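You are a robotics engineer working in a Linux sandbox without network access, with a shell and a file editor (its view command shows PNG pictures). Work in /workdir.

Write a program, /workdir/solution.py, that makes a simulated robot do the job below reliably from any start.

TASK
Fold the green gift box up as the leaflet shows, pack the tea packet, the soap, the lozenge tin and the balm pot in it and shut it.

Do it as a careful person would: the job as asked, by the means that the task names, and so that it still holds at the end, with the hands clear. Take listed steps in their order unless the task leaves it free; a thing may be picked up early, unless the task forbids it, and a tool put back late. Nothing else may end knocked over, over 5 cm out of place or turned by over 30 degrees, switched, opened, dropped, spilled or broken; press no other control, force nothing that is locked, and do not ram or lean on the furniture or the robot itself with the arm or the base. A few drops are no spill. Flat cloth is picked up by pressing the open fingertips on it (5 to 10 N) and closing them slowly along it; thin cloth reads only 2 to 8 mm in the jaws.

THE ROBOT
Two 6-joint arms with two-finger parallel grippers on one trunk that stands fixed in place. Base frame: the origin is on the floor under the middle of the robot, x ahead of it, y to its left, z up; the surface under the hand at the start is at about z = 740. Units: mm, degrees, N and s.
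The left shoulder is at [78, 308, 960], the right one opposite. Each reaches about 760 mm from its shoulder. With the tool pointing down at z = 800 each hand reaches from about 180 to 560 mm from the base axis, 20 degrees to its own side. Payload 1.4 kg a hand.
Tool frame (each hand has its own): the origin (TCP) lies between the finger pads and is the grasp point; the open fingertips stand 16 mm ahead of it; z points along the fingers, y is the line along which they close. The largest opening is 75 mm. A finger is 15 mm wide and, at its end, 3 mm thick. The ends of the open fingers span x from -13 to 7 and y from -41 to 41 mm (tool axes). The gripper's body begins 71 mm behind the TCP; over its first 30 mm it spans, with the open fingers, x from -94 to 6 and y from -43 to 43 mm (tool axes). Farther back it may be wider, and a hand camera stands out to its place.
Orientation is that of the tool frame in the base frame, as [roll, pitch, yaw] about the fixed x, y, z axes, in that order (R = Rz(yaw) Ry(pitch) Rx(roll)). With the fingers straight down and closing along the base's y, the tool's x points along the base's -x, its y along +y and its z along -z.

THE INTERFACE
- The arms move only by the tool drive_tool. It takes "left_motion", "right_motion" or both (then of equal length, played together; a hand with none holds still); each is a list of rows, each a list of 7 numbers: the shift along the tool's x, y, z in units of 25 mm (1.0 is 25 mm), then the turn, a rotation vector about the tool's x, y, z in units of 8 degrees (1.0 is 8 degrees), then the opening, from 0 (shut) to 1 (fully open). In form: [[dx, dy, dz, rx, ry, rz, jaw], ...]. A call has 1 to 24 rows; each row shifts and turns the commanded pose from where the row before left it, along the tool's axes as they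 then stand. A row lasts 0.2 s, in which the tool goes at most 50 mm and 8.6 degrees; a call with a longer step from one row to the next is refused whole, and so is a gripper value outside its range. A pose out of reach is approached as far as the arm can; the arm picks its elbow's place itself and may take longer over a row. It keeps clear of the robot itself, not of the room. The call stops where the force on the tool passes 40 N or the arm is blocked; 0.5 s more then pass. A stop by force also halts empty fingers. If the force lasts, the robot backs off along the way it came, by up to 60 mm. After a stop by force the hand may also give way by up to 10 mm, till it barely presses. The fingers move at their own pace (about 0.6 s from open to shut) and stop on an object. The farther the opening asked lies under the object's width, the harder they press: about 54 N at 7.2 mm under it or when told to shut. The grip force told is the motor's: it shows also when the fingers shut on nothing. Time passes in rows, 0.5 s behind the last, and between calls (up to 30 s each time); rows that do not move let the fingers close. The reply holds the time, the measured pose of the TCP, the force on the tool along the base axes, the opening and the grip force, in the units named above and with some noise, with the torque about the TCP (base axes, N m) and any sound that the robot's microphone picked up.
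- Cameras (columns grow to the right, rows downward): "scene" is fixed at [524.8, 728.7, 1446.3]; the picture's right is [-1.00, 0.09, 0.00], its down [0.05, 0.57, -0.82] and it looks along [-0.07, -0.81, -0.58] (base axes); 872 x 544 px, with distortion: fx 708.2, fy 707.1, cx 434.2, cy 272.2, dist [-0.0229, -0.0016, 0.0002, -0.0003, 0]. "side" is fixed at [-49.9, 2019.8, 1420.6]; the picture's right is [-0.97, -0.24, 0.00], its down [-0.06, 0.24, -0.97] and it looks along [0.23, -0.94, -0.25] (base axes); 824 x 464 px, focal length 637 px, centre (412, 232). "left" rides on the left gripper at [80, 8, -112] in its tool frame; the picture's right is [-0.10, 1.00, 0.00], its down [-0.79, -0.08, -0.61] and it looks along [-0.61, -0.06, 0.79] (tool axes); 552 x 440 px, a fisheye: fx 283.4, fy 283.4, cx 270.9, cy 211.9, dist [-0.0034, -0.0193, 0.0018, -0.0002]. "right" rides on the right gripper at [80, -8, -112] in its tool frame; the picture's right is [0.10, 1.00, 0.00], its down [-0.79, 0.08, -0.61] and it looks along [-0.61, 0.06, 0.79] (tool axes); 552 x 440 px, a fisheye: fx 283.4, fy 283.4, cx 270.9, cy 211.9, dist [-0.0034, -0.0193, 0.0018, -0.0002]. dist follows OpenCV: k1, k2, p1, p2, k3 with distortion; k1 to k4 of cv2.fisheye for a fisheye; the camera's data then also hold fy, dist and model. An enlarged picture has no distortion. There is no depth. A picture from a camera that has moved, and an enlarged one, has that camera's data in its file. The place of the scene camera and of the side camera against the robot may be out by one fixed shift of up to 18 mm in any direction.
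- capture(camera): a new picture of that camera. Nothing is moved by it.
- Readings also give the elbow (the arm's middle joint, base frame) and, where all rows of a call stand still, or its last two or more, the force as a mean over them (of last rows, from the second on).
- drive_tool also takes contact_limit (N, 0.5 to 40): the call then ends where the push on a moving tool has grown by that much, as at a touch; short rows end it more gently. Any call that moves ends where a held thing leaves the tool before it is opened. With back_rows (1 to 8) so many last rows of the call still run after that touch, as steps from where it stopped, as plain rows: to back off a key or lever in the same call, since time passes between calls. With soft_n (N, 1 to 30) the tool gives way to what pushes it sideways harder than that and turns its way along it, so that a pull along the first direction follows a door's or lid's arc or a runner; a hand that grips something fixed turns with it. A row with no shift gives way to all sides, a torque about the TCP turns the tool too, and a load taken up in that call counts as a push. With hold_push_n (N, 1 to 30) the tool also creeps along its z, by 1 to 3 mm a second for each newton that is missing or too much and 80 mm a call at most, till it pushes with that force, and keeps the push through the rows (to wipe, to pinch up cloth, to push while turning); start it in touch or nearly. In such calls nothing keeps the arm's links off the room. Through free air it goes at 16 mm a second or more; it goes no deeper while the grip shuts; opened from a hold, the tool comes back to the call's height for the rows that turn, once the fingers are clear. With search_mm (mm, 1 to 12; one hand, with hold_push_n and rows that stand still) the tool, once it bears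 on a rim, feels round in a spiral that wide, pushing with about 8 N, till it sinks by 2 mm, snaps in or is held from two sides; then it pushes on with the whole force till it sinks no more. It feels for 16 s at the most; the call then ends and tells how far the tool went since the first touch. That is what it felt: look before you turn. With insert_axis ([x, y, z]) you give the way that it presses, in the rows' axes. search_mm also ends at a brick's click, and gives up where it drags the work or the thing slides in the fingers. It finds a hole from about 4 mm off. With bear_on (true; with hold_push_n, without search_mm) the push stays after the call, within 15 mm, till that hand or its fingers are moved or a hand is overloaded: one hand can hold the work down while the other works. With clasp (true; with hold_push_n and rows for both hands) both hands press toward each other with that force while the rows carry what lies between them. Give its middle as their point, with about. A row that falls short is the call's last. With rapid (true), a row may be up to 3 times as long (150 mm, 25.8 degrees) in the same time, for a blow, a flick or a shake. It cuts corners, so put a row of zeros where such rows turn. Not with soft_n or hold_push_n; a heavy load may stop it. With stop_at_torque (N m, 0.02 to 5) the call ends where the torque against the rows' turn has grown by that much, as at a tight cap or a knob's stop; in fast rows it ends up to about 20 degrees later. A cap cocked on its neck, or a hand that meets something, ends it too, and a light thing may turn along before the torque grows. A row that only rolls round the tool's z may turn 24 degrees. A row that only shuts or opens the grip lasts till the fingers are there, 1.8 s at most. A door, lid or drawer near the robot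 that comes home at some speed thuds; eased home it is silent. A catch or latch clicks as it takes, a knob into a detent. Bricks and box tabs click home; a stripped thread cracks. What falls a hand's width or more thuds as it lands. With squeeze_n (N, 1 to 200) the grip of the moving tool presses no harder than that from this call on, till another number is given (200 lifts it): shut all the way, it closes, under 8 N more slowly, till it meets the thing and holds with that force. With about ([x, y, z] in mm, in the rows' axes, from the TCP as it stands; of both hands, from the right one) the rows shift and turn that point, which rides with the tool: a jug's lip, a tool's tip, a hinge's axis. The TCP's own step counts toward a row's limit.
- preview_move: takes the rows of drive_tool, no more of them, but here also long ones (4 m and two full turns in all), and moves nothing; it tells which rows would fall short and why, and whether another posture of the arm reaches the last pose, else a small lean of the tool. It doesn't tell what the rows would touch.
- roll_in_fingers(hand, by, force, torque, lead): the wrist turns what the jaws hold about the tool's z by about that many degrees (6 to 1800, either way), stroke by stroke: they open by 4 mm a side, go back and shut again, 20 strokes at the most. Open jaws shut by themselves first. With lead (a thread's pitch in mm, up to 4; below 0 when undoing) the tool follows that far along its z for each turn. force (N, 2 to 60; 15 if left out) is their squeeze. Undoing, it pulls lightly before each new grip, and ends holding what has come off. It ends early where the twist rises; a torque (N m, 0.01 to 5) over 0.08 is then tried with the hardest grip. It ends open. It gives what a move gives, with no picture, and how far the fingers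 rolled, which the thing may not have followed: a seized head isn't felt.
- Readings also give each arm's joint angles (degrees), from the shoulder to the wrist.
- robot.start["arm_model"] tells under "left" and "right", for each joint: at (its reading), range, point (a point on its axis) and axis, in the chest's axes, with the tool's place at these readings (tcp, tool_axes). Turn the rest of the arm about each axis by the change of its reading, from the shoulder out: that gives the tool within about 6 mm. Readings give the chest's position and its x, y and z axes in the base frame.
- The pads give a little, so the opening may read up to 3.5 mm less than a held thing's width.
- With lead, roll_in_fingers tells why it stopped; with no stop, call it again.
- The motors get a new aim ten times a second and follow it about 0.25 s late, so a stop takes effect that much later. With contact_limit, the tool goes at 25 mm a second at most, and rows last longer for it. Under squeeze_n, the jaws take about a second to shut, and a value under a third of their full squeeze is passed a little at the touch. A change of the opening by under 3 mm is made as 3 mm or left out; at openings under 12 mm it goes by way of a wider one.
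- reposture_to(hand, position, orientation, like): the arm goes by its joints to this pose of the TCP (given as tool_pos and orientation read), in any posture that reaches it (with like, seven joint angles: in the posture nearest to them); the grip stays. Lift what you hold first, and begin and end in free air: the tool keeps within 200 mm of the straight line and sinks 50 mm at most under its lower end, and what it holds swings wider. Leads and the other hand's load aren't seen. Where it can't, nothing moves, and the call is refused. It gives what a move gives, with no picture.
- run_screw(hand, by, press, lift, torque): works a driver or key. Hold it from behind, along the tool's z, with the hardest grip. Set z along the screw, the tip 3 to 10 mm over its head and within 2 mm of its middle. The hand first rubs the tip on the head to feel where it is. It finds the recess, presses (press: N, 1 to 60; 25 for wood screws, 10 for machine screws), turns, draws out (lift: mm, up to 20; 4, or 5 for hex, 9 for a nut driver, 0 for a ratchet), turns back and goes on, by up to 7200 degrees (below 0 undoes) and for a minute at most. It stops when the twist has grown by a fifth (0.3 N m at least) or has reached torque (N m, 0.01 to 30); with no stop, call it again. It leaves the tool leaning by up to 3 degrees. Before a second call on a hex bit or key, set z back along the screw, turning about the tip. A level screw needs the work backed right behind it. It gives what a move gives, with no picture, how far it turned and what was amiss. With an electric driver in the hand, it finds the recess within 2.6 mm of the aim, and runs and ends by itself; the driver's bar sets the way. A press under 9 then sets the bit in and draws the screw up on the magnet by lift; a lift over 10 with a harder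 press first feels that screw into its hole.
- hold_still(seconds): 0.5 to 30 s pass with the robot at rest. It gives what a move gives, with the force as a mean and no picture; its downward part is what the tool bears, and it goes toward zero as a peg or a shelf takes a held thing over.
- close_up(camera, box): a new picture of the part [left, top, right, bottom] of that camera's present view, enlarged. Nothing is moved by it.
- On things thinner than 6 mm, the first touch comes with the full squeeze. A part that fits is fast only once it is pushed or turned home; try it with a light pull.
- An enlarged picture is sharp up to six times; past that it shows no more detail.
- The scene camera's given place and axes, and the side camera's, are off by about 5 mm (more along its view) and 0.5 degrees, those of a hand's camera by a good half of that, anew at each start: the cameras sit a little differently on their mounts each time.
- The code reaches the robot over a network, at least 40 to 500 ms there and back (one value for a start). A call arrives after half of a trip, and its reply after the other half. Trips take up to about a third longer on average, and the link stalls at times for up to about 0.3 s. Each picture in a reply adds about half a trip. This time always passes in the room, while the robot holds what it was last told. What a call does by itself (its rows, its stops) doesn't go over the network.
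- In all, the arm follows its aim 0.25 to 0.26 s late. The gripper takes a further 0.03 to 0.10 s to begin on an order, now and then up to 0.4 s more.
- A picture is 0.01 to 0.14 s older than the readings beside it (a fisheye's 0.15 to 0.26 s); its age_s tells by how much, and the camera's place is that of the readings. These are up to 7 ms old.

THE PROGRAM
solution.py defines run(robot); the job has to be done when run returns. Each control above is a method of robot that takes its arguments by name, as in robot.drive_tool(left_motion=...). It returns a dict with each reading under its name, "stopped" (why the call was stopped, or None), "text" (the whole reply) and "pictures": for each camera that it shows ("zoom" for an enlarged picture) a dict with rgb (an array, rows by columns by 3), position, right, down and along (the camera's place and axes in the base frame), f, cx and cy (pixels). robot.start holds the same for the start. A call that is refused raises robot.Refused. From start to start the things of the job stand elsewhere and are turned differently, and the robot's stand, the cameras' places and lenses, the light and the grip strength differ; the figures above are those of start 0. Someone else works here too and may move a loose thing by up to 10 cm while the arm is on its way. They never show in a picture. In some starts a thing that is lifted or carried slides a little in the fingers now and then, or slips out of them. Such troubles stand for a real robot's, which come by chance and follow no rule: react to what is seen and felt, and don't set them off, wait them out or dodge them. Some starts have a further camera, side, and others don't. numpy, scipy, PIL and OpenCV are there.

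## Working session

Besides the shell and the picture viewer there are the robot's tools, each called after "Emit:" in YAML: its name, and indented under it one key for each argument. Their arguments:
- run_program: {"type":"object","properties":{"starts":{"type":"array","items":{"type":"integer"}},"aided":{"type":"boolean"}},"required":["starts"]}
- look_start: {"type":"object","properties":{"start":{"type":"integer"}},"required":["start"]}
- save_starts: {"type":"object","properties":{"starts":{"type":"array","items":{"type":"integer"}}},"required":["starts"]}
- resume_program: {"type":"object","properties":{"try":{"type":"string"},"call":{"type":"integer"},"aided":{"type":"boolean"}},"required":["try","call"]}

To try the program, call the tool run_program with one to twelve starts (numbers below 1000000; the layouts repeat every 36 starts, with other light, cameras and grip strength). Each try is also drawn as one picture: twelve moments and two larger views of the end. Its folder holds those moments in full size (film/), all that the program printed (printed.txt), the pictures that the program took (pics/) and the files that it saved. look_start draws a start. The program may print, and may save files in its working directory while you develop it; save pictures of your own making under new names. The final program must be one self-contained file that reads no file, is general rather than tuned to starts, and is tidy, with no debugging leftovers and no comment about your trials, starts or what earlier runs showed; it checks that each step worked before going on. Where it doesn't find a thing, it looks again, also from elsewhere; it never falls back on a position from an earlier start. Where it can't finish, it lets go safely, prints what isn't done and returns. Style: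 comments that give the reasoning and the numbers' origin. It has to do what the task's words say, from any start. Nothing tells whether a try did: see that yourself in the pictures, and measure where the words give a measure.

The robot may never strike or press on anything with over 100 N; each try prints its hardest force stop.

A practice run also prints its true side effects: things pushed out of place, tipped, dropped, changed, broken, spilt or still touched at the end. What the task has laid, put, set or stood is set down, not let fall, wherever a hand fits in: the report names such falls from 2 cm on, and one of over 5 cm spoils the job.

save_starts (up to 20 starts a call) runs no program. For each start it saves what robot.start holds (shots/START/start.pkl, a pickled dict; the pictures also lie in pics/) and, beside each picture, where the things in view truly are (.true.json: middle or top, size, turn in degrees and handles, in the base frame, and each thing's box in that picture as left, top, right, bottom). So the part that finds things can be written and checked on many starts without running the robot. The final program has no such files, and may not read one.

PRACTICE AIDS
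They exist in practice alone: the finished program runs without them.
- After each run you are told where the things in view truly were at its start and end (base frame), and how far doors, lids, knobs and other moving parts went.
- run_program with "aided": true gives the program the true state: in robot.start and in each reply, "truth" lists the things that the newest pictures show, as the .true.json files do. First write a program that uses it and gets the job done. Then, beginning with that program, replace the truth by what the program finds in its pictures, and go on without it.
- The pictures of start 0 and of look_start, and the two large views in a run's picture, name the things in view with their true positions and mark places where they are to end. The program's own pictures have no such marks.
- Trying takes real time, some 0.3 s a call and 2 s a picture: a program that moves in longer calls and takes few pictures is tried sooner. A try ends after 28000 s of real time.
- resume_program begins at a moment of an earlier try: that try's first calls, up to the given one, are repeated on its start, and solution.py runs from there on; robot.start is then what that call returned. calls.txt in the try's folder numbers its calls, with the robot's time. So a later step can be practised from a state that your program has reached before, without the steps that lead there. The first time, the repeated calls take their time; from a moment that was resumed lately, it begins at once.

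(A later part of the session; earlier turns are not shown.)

View /tmp/a.png

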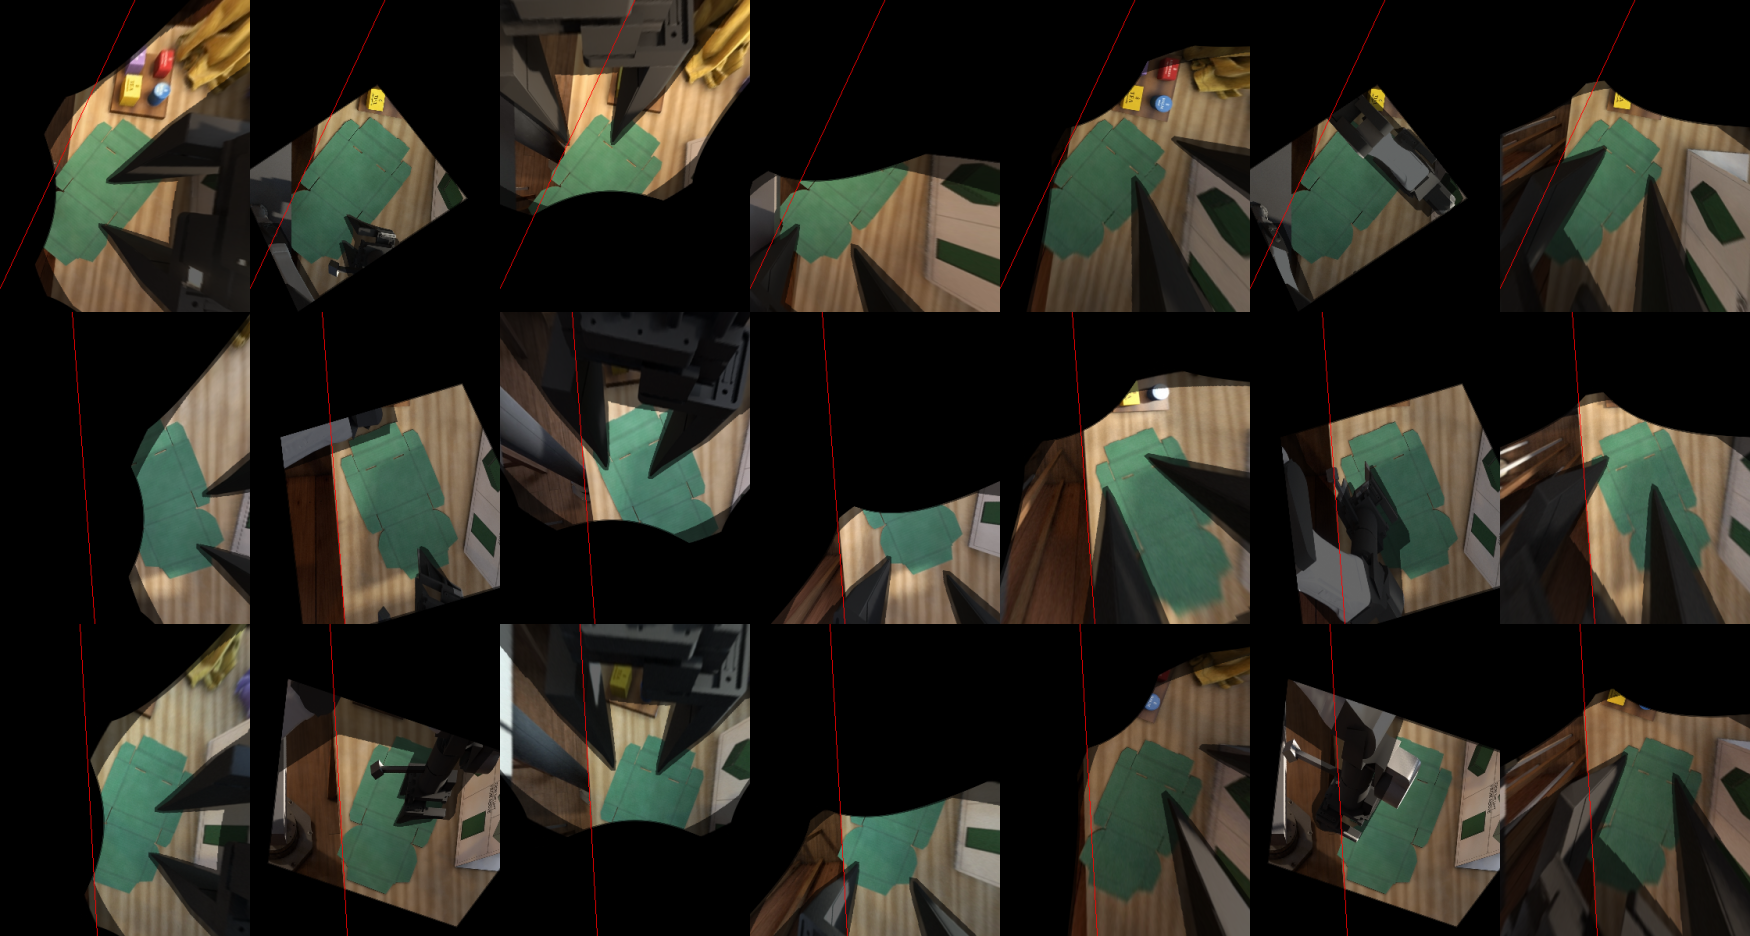

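```bash
cd /workdir && ls && wc -l src/*
```

```text
__pycache__
dev
pics
runs
shots
solution.py
src
start0
   357 src/a_core.py
   130 src/b_box.py
   416 src/c_see.py
   112 src/d_goods.py
     3 src/e1.py
    28 src/e2.py
    19 src/e3.py
     3 src/e4.py
    25 src/e5.py
    94 src/e6.py
   254 src/e_bench.py
   329 src/f_fold.py
     5 src/full.py
   167 src/g_job.py
    27 src/lg
     8 src/mk
    16 src/mos.py
    23 src/off.py
     8 src/t1.py
    19 src/t2.py
    11 src/t3.py
    18 src/t4.py
    11 src/t5.py
     8 src/t6.py
    27 src/t7.py
    10 src/t8.py
    32 src/y_draw.py
    92 src/z_dev.py
  2252 total
```

```bash
cd /workdir && cat src/a_core.py
```

```text
"""Fold the gift box, pack the four goods and shut it."""
import re
from collections import namedtuple
from contextlib import suppress
from itertools import chain

import cv2
import numpy as np
from scipy.optimize import least_squares
from scipy.spatial.transform import Rotation

TABLE = 740.0   # height of the table top, from the task
HALF = 0.8      # half the card's thickness: the jaws read 1.6 mm on it
UP = np.array([0.0, 0.0, 1.0])


class Trouble(Exception):
    """A step could not be done; the text says why."""


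class Setback(Trouble):
    """A move went wrong in a way that another try may mend."""


# --------------------------------------------------------------------------
# Poses (4 x 4 matrices; mm and degrees)
# --------------------------------------------------------------------------

def unit(v):
    v = np.asarray(v, float)
    return v / (np.linalg.norm(v, axis=-1, keepdims=True) + 1e-12)


def sin(degrees):
    return np.sin(np.radians(degrees))


def cos(degrees):
    return np.cos(np.radians(degrees))


def acos(value):
    return np.degrees(np.arccos(np.clip(value, -1, 1)))


def asin(value):
    return 90 - acos(value)


def heading(x, y):
    return np.degrees(np.arctan2(y, x))


def wrap(degrees, period=360.0):
    return (degrees + period / 2) % period - period / 2


def shift(x, y, z):
    pose = np.eye(4)
    pose[:3, 3] = x, y, z
    return pose


def turn(vector, about=(0, 0, 0)):
    """The turn by a rotation vector about a point."""
    pose = np.eye(4)
    pose[:3, :3] = cv2.Rodrigues(np.radians(np.asarray(vector, float)))[0]
    pose[:3, 3] = about - pose[:3, :3] @ about
    return pose


def lying(x, y, yaw):
    """The pose of card on the table, or a stack of them."""
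    pose = np.tile(shift(0, 0, TABLE + HALF), np.shape(yaw) + (1, 1))
    pose[..., 0, :] = np.stack([cos(yaw), -sin(yaw), 0 * yaw, x], -1)
    pose[..., 1, :] = np.stack([sin(yaw), cos(yaw), 0 * yaw, y], -1)
    return pose


def turn_of(pose):
    return Rotation.from_matrix(pose[:3, :3]).as_rotvec(degrees=True)


def frame(x, y, z, origin=(0, 0, 0)):
    """The pose with these axes, made square since given axes are rounded."""
    u, _, v = np.linalg.svd(np.column_stack([x, y, z]))
    pose = shift(*origin)
    pose[:3, :3] = u @ v
    return pose


def inv(pose):
    return np.linalg.inv(pose)


def apply(pose, points):
    return np.asarray(points, float) @ pose[:3, :3].T + pose[:3, 3]


def between(a, b, part):
    pose = a @ turn(turn_of(inv(a) @ b) * part)
    pose[:3, 3] += (b - a)[:3, 3] * part
    return pose


def gap(a, b):
    """Distance and angle between two poses."""
    return np.linalg.norm((b - a)[:3, 3]), np.linalg.norm(turn_of(inv(a) @ b))


def nudge(values, about=(0, 0, 0)):
    """A small shift (first three values) and turn (last three)."""
    return shift(*values[:3]) @ turn(values[3:], about)


def twists(points, directions):
    """Per degree about each axis: how the origin shifts, and the turn in radians."""
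    spin = np.radians(np.atleast_2d(directions))
    return np.hstack([np.cross(points, spin), spin])


def nudge_twists(about):
    return np.vstack([np.eye(3, 6), twists(about, np.eye(3))])


# --------------------------------------------------------------------------
# The arms
# --------------------------------------------------------------------------

TIP = np.array([3.0, 0.0, 16.0])   # foremost point of the rounded fingertips
WIDE = 75.0                        # largest opening
WORK = np.array([400.0, -200.0, TABLE])   # any point amid the work: pivot of corrections

# A point of a path: the tool's true pose, the opening (None: as before), and
# the force that the point `at` of the tool is to exert there.
Way = namedtuple("Way", "pose jaw force at", defaults=(None, (0, 0, 0), TIP))


def placed(pose, way):
    """A way point that is given in the axes of `pose`, in the axes outside it."""
    return way._replace(pose=pose @ way.pose, force=pose[:3, :3] @ way.force)


def lifted(way, height):
    """The way point in free air that far above a given one."""
    return Way(shift(0, 0, height) @ way.pose, way.jaw, at=way.at)


class Arm:
    """One arm: its kinematics, its errors, and what it was last told."""

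    JOINTS = [0, 1, 3, 4, 5, 6]   # the third of the seven readings is always zero
    # Nm per radian, from the joints' lag against the force read while pressing:
    # 80 and 10 in the motors, less a tenth for the links' own give.
    STIFFNESS = np.array([73.0, 73, 72, 9.5, 8.8, 8.8])
    # Degrees by which friction leaves each joint short of its command.
    FRICTION = np.array([0.2, 0.35, 0.3, 0.3, 0.2, 0.25])
    # Facing ahead with the upper arm upright and the hand straight down.
    SQUARE = np.array([0.0, 0, 90, 90, 90, 0])

    def __init__(self, name, start):
        self.name = name
        model = start["arm_model"][name]
        chest = np.round(start["chest position"])
        self.home = np.array(model["at"])[self.JOINTS]
        self.limits = np.array(model["range"], float)[self.JOINTS].T
        self.limits[0, 2] = 24   # the elbow is straight at 14; keep some bend in hand
        self.points = np.array(model["point"])[self.JOINTS] + chest
        self.axes = unit(np.array(model["axis"])[self.JOINTS])
        self.tool = frame(*model["tool_axes"], np.array(model["tcp"]) + chest)
        tool, (_, shoulder, elbow, wrist, cross, _), axes = self.chain(self.SQUARE)
        self.mirror = np.sign(axes[0, 2])   # the left arm's joints count the other way round
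        self.shoulder = shoulder - self.points[0]
        self.links = np.linalg.norm(elbow - shoulder), np.linalg.norm(wrist - elbow), wrist[2] - cross[2]
        self.crook = heading(*(wrist - elbow)[::2])
        self.cross = apply(inv(tool), wrist - UP * self.links[2])   # where the last two axes meet
        self.offsets = np.zeros(6)   # true joint angles less their readings
        self.footing = np.eye(4)     # what is left of the error beside those
        self.sag = np.zeros(6)       # steady lag of the joints in free air
        self.note(start)
        self.restart()
        self.jaw = min(WIDE, self.width)

    def chain(self, joints):
        """The tool's pose, and a point and the direction of each joint's axis."""
        pose, points, axes = np.eye(4), [], []
        for point, axis, angle in zip(self.points, self.axes, joints - self.home):
            points.append(apply(pose, point))
            axes.append(pose[:3, :3] @ axis)
            pose = pose @ turn(axis * angle, point)
        return pose @ self.tool, np.array(points), np.array(axes)

    def solve(self, pose):
        """Joint angles for a pose, or for a stack of them, whatever their limits.

        Beyond the arm's length the elbow's angle falls on by a degree per millimetre.
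        """
        upper, fore, drop = self.links
        x, y, z = (pose[..., :3, :3] @ self.cross + pose[..., :3, 3] - self.points[0]).T
        facing = heading(x, y)
        ahead = Rotation.from_rotvec(np.multiply.outer(-facing, UP), degrees=True)
        pitch, lean, roll = (ahead * Rotation.from_matrix(pose[..., :3, :3] * [-1, 1, -1])
                             ).as_euler("YXZ", degrees=True).T
        out = np.hypot(x, y) + drop * sin(pitch) - self.shoulder[0]
        up = z + drop * cos(pitch) - self.shoulder[2]
        span = np.hypot(out, up)
        bend = acos((span ** 2 - upper ** 2 - fore ** 2) / (2 * upper * fore))
        elbow = bend + self.crook - np.maximum(0, span - upper - fore)
        bend = np.maximum(bend, self.limits[0, 2] - self.crook)
        lift = heading(up, out) - heading(upper + fore * cos(bend), fore * sin(bend))
        return np.stack([self.mirror * facing, lift, elbow, pitch - lift - bend - self.crook + 180,
                         90 - self.mirror * lean, -self.mirror * roll], -1)

    def note(self, reply):
        """Take in the readings of a reply."""
        self.reading = shift(*reply[self.name + "_tool_pos"])
        self.reading[:3, :3] = Rotation.from_euler(
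            "xyz", reply[self.name + "_orientation"], degrees=True).as_matrix()
        self.joints = self.solve(self.reading)
        self.width = reply[self.name + "_gripper_width"]
        self.grip = reply[self.name + "_finger_force"]
        self.force = np.array(reply[self.name + "_wrist_force"])

    def restart(self):
        """At the start and after a stop the commanded pose is the measured one."""
        self.command = self.reading
        self.drag = np.zeros(6)   # the friction that the command makes up for
        self.way = Way(self.pose)

    @property
    def pose(self):
        return self.footing @ self.chain(self.joints + self.offsets)[0]

    def posture(self, pose):
        """The joints' readings at which the tool truly has a pose."""
        return self.solve(inv(self.footing) @ pose) - self.offsets

    def levers(self, way):
        """Each joint's torque (N m) per newton along each axis."""
        pose, points, axes = self.chain(self.solve(way.pose))
        return np.cross(axes, apply(pose, way.at) - points) / 1000

    def strain(self, way):
        """The joints are springs: degrees to command beyond their place for a force."""
        return np.degrees(self.levers(way) @ way.force / self.STIFFNESS)

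    def slack(self, poses, strain=0.0):
        """About how many millimetres the tool could stray from each pose within the joints' limits."""
        joints = self.posture(poses)
        margins = np.minimum(joints + np.minimum(strain, 0) - self.limits[0],
                             self.limits[1] - joints - np.maximum(strain, 0))
        # A nearly straight elbow adds little reach. Nearer than 240 mm the hand may meet the trunk.
        return np.minimum((margins * [3, 3, 0.7, 3, 3, 3]).min(-1), poses[..., 0, 3] - 240)

    def reaches(self, *ways):
        return all(self.slack(way.pose, self.strain(way)) > 3 for way in ways)

    def outward(self, point):
        """The level direction from this arm's shoulder to a point."""
        return unit((point - self.points[0]) * [1, 1, 0])

    def aim(self, way):
        """Go on to a way point; gives the pose to command for it."""
        joints = self.posture(way.pose)
        self.drag = np.clip(self.drag + joints - self.posture(self.way.pose), -self.FRICTION, self.FRICTION)
        self.way, self.jaw = way, way.jaw
        return self.chain(np.clip(joints + self.strain(way) + self.drag + self.sag, *self.limits))[0]

    def steps(self, ways, speed, spin):
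        """Way points one row apart, at most `speed` mm and `spin` degrees."""
        last, steps = self.way._replace(jaw=self.jaw), []
        for way in ways:
            way = way._replace(jaw=last.jaw if way.jaw is None else way.jaw)
            far, angle = gap(last.pose, way.pose)
            # The joints take up a load at different paces: over 6 N a row the tip skids.
            push = np.linalg.norm(np.subtract(way.force, last.force))
            count = max(1, int(np.ceil(max(far / speed, angle / spin, push / 6) - 1e-6)))
            for part in np.arange(1, count + 1) / count:
                steps.append(Way(between(last.pose, way.pose, part), *(
                    np.multiply(a, 1 - part) + np.multiply(b, part) for a, b in zip(last[1:], way[1:]))))
            last = way
        return steps


class Rig:
    """Moves the arms along paths given as true poses."""

    def __init__(self, robot):
        self.robot = robot
        self.left, self.right = (Arm(name, robot.start) for name in ("left", "right"))
        self.arms = (self.left, self.right)
        self.clicks = 0   # as heard by the microphone

    def note(self, reply):
        for arm in self.arms:
            arm.note(reply)
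        self.clicks += reply["text"].count("click")

    def wait(self, seconds):
        self.note(self.robot.hold_still(seconds=seconds))

    def move(self, arm, *ways, **options):
        self.move_both({arm: ways}, **options)

    def move_both(self, paths, speed=40.0, spin=8.0, holding=False, **options):
        """Play the arms' paths together; a stop is a setback."""
        steps = {arm: arm.steps(ways, speed, spin) for arm, ways in paths.items()}
        rows, step_of_row = {arm: [] for arm in paths}, []
        for index in range(max(map(len, steps.values()))):
            aims = {arm: arm.aim(ways[min(index, len(ways) - 1)]) for arm, ways in steps.items()}
            # The interface refuses rows of over 50 mm or 8.6 degrees.
            parts = 1 + int(max(np.divide(gap(arm.command, aims[arm]), (49, 8.5)).max()
                                for arm in paths))
            step_of_row += [index] * parts
            for arm in paths:
                for left in range(parts, 0, -1):
                    pose = between(arm.command, aims[arm], 1 / left)
                    step, arm.command = inv(arm.command) @ pose, pose
                    row = np.r_[step[:3, 3] / 25, turn_of(step) / 8, np.clip(arm.jaw / WIDE, 0, 1)]
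                    rows[arm].append(row.tolist())
        for first in range(0, len(step_of_row), 24):
            motions = {arm.name + "_motion": rows[arm][first:first + 24] for arm in paths}
            reply = self.robot.drive_tool(**motions, **options)
            self.note(reply)
            if reply["stopped"] or "out of reach" in reply["text"]:
                for arm in paths:
                    arm.restart()
                slip = re.search(r"row (\d+).*left the tool", reply["text"])
                if holding or not slip:
                    raise Setback(reply["stopped"] or "a hand fell short of its way")
                # Card that gives way between the fingers is told as lost, too.
                done = step_of_row[:first + int(slip[1])][-1] + 1
                rest = {arm: ways[done:] or ways[-1:] for arm, ways in steps.items()}
                return self.move_both(rest, speed, spin, **options)

    def settle(self, arm, **options):
        """In free air: take out what the tool still lies off its way point."""
        for _ in range(2):
            if gap(arm.pose, arm.way.pose)[0] < 1.5:
                return
            arm.sag = np.clip(arm.sag + 0.7 * (arm.posture(arm.way.pose) - arm.joints), -2, 2)
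            self.move(arm, arm.way, **options)

    def route(self, arm, goal, height):
        """Way points up to `height`, across and down to the goal."""
        ends = [shift(0, 0, max(0.0, height - pose[2, 3])) @ pose for pose in (arm.way.pose, goal.pose)]
        here, there = map(arm.solve, ends)
        ways = [Way(ends[0])] if ends[0][2, 3] > arm.way.pose[2, 3] + 1 else []
        # Turning as the joints would keeps the wrist's roll within its range.
        count = 1 + int(np.abs(there - here).max() / 40)
        for part in np.arange(1, count + 1) / count:
            pose = arm.chain(here + (there - here) * part)[0]
            pose[:3, 3] = between(*ends, part)[:3, 3]
            ways.append(Way(pose, goal.jaw))
        return ways + [goal]
```

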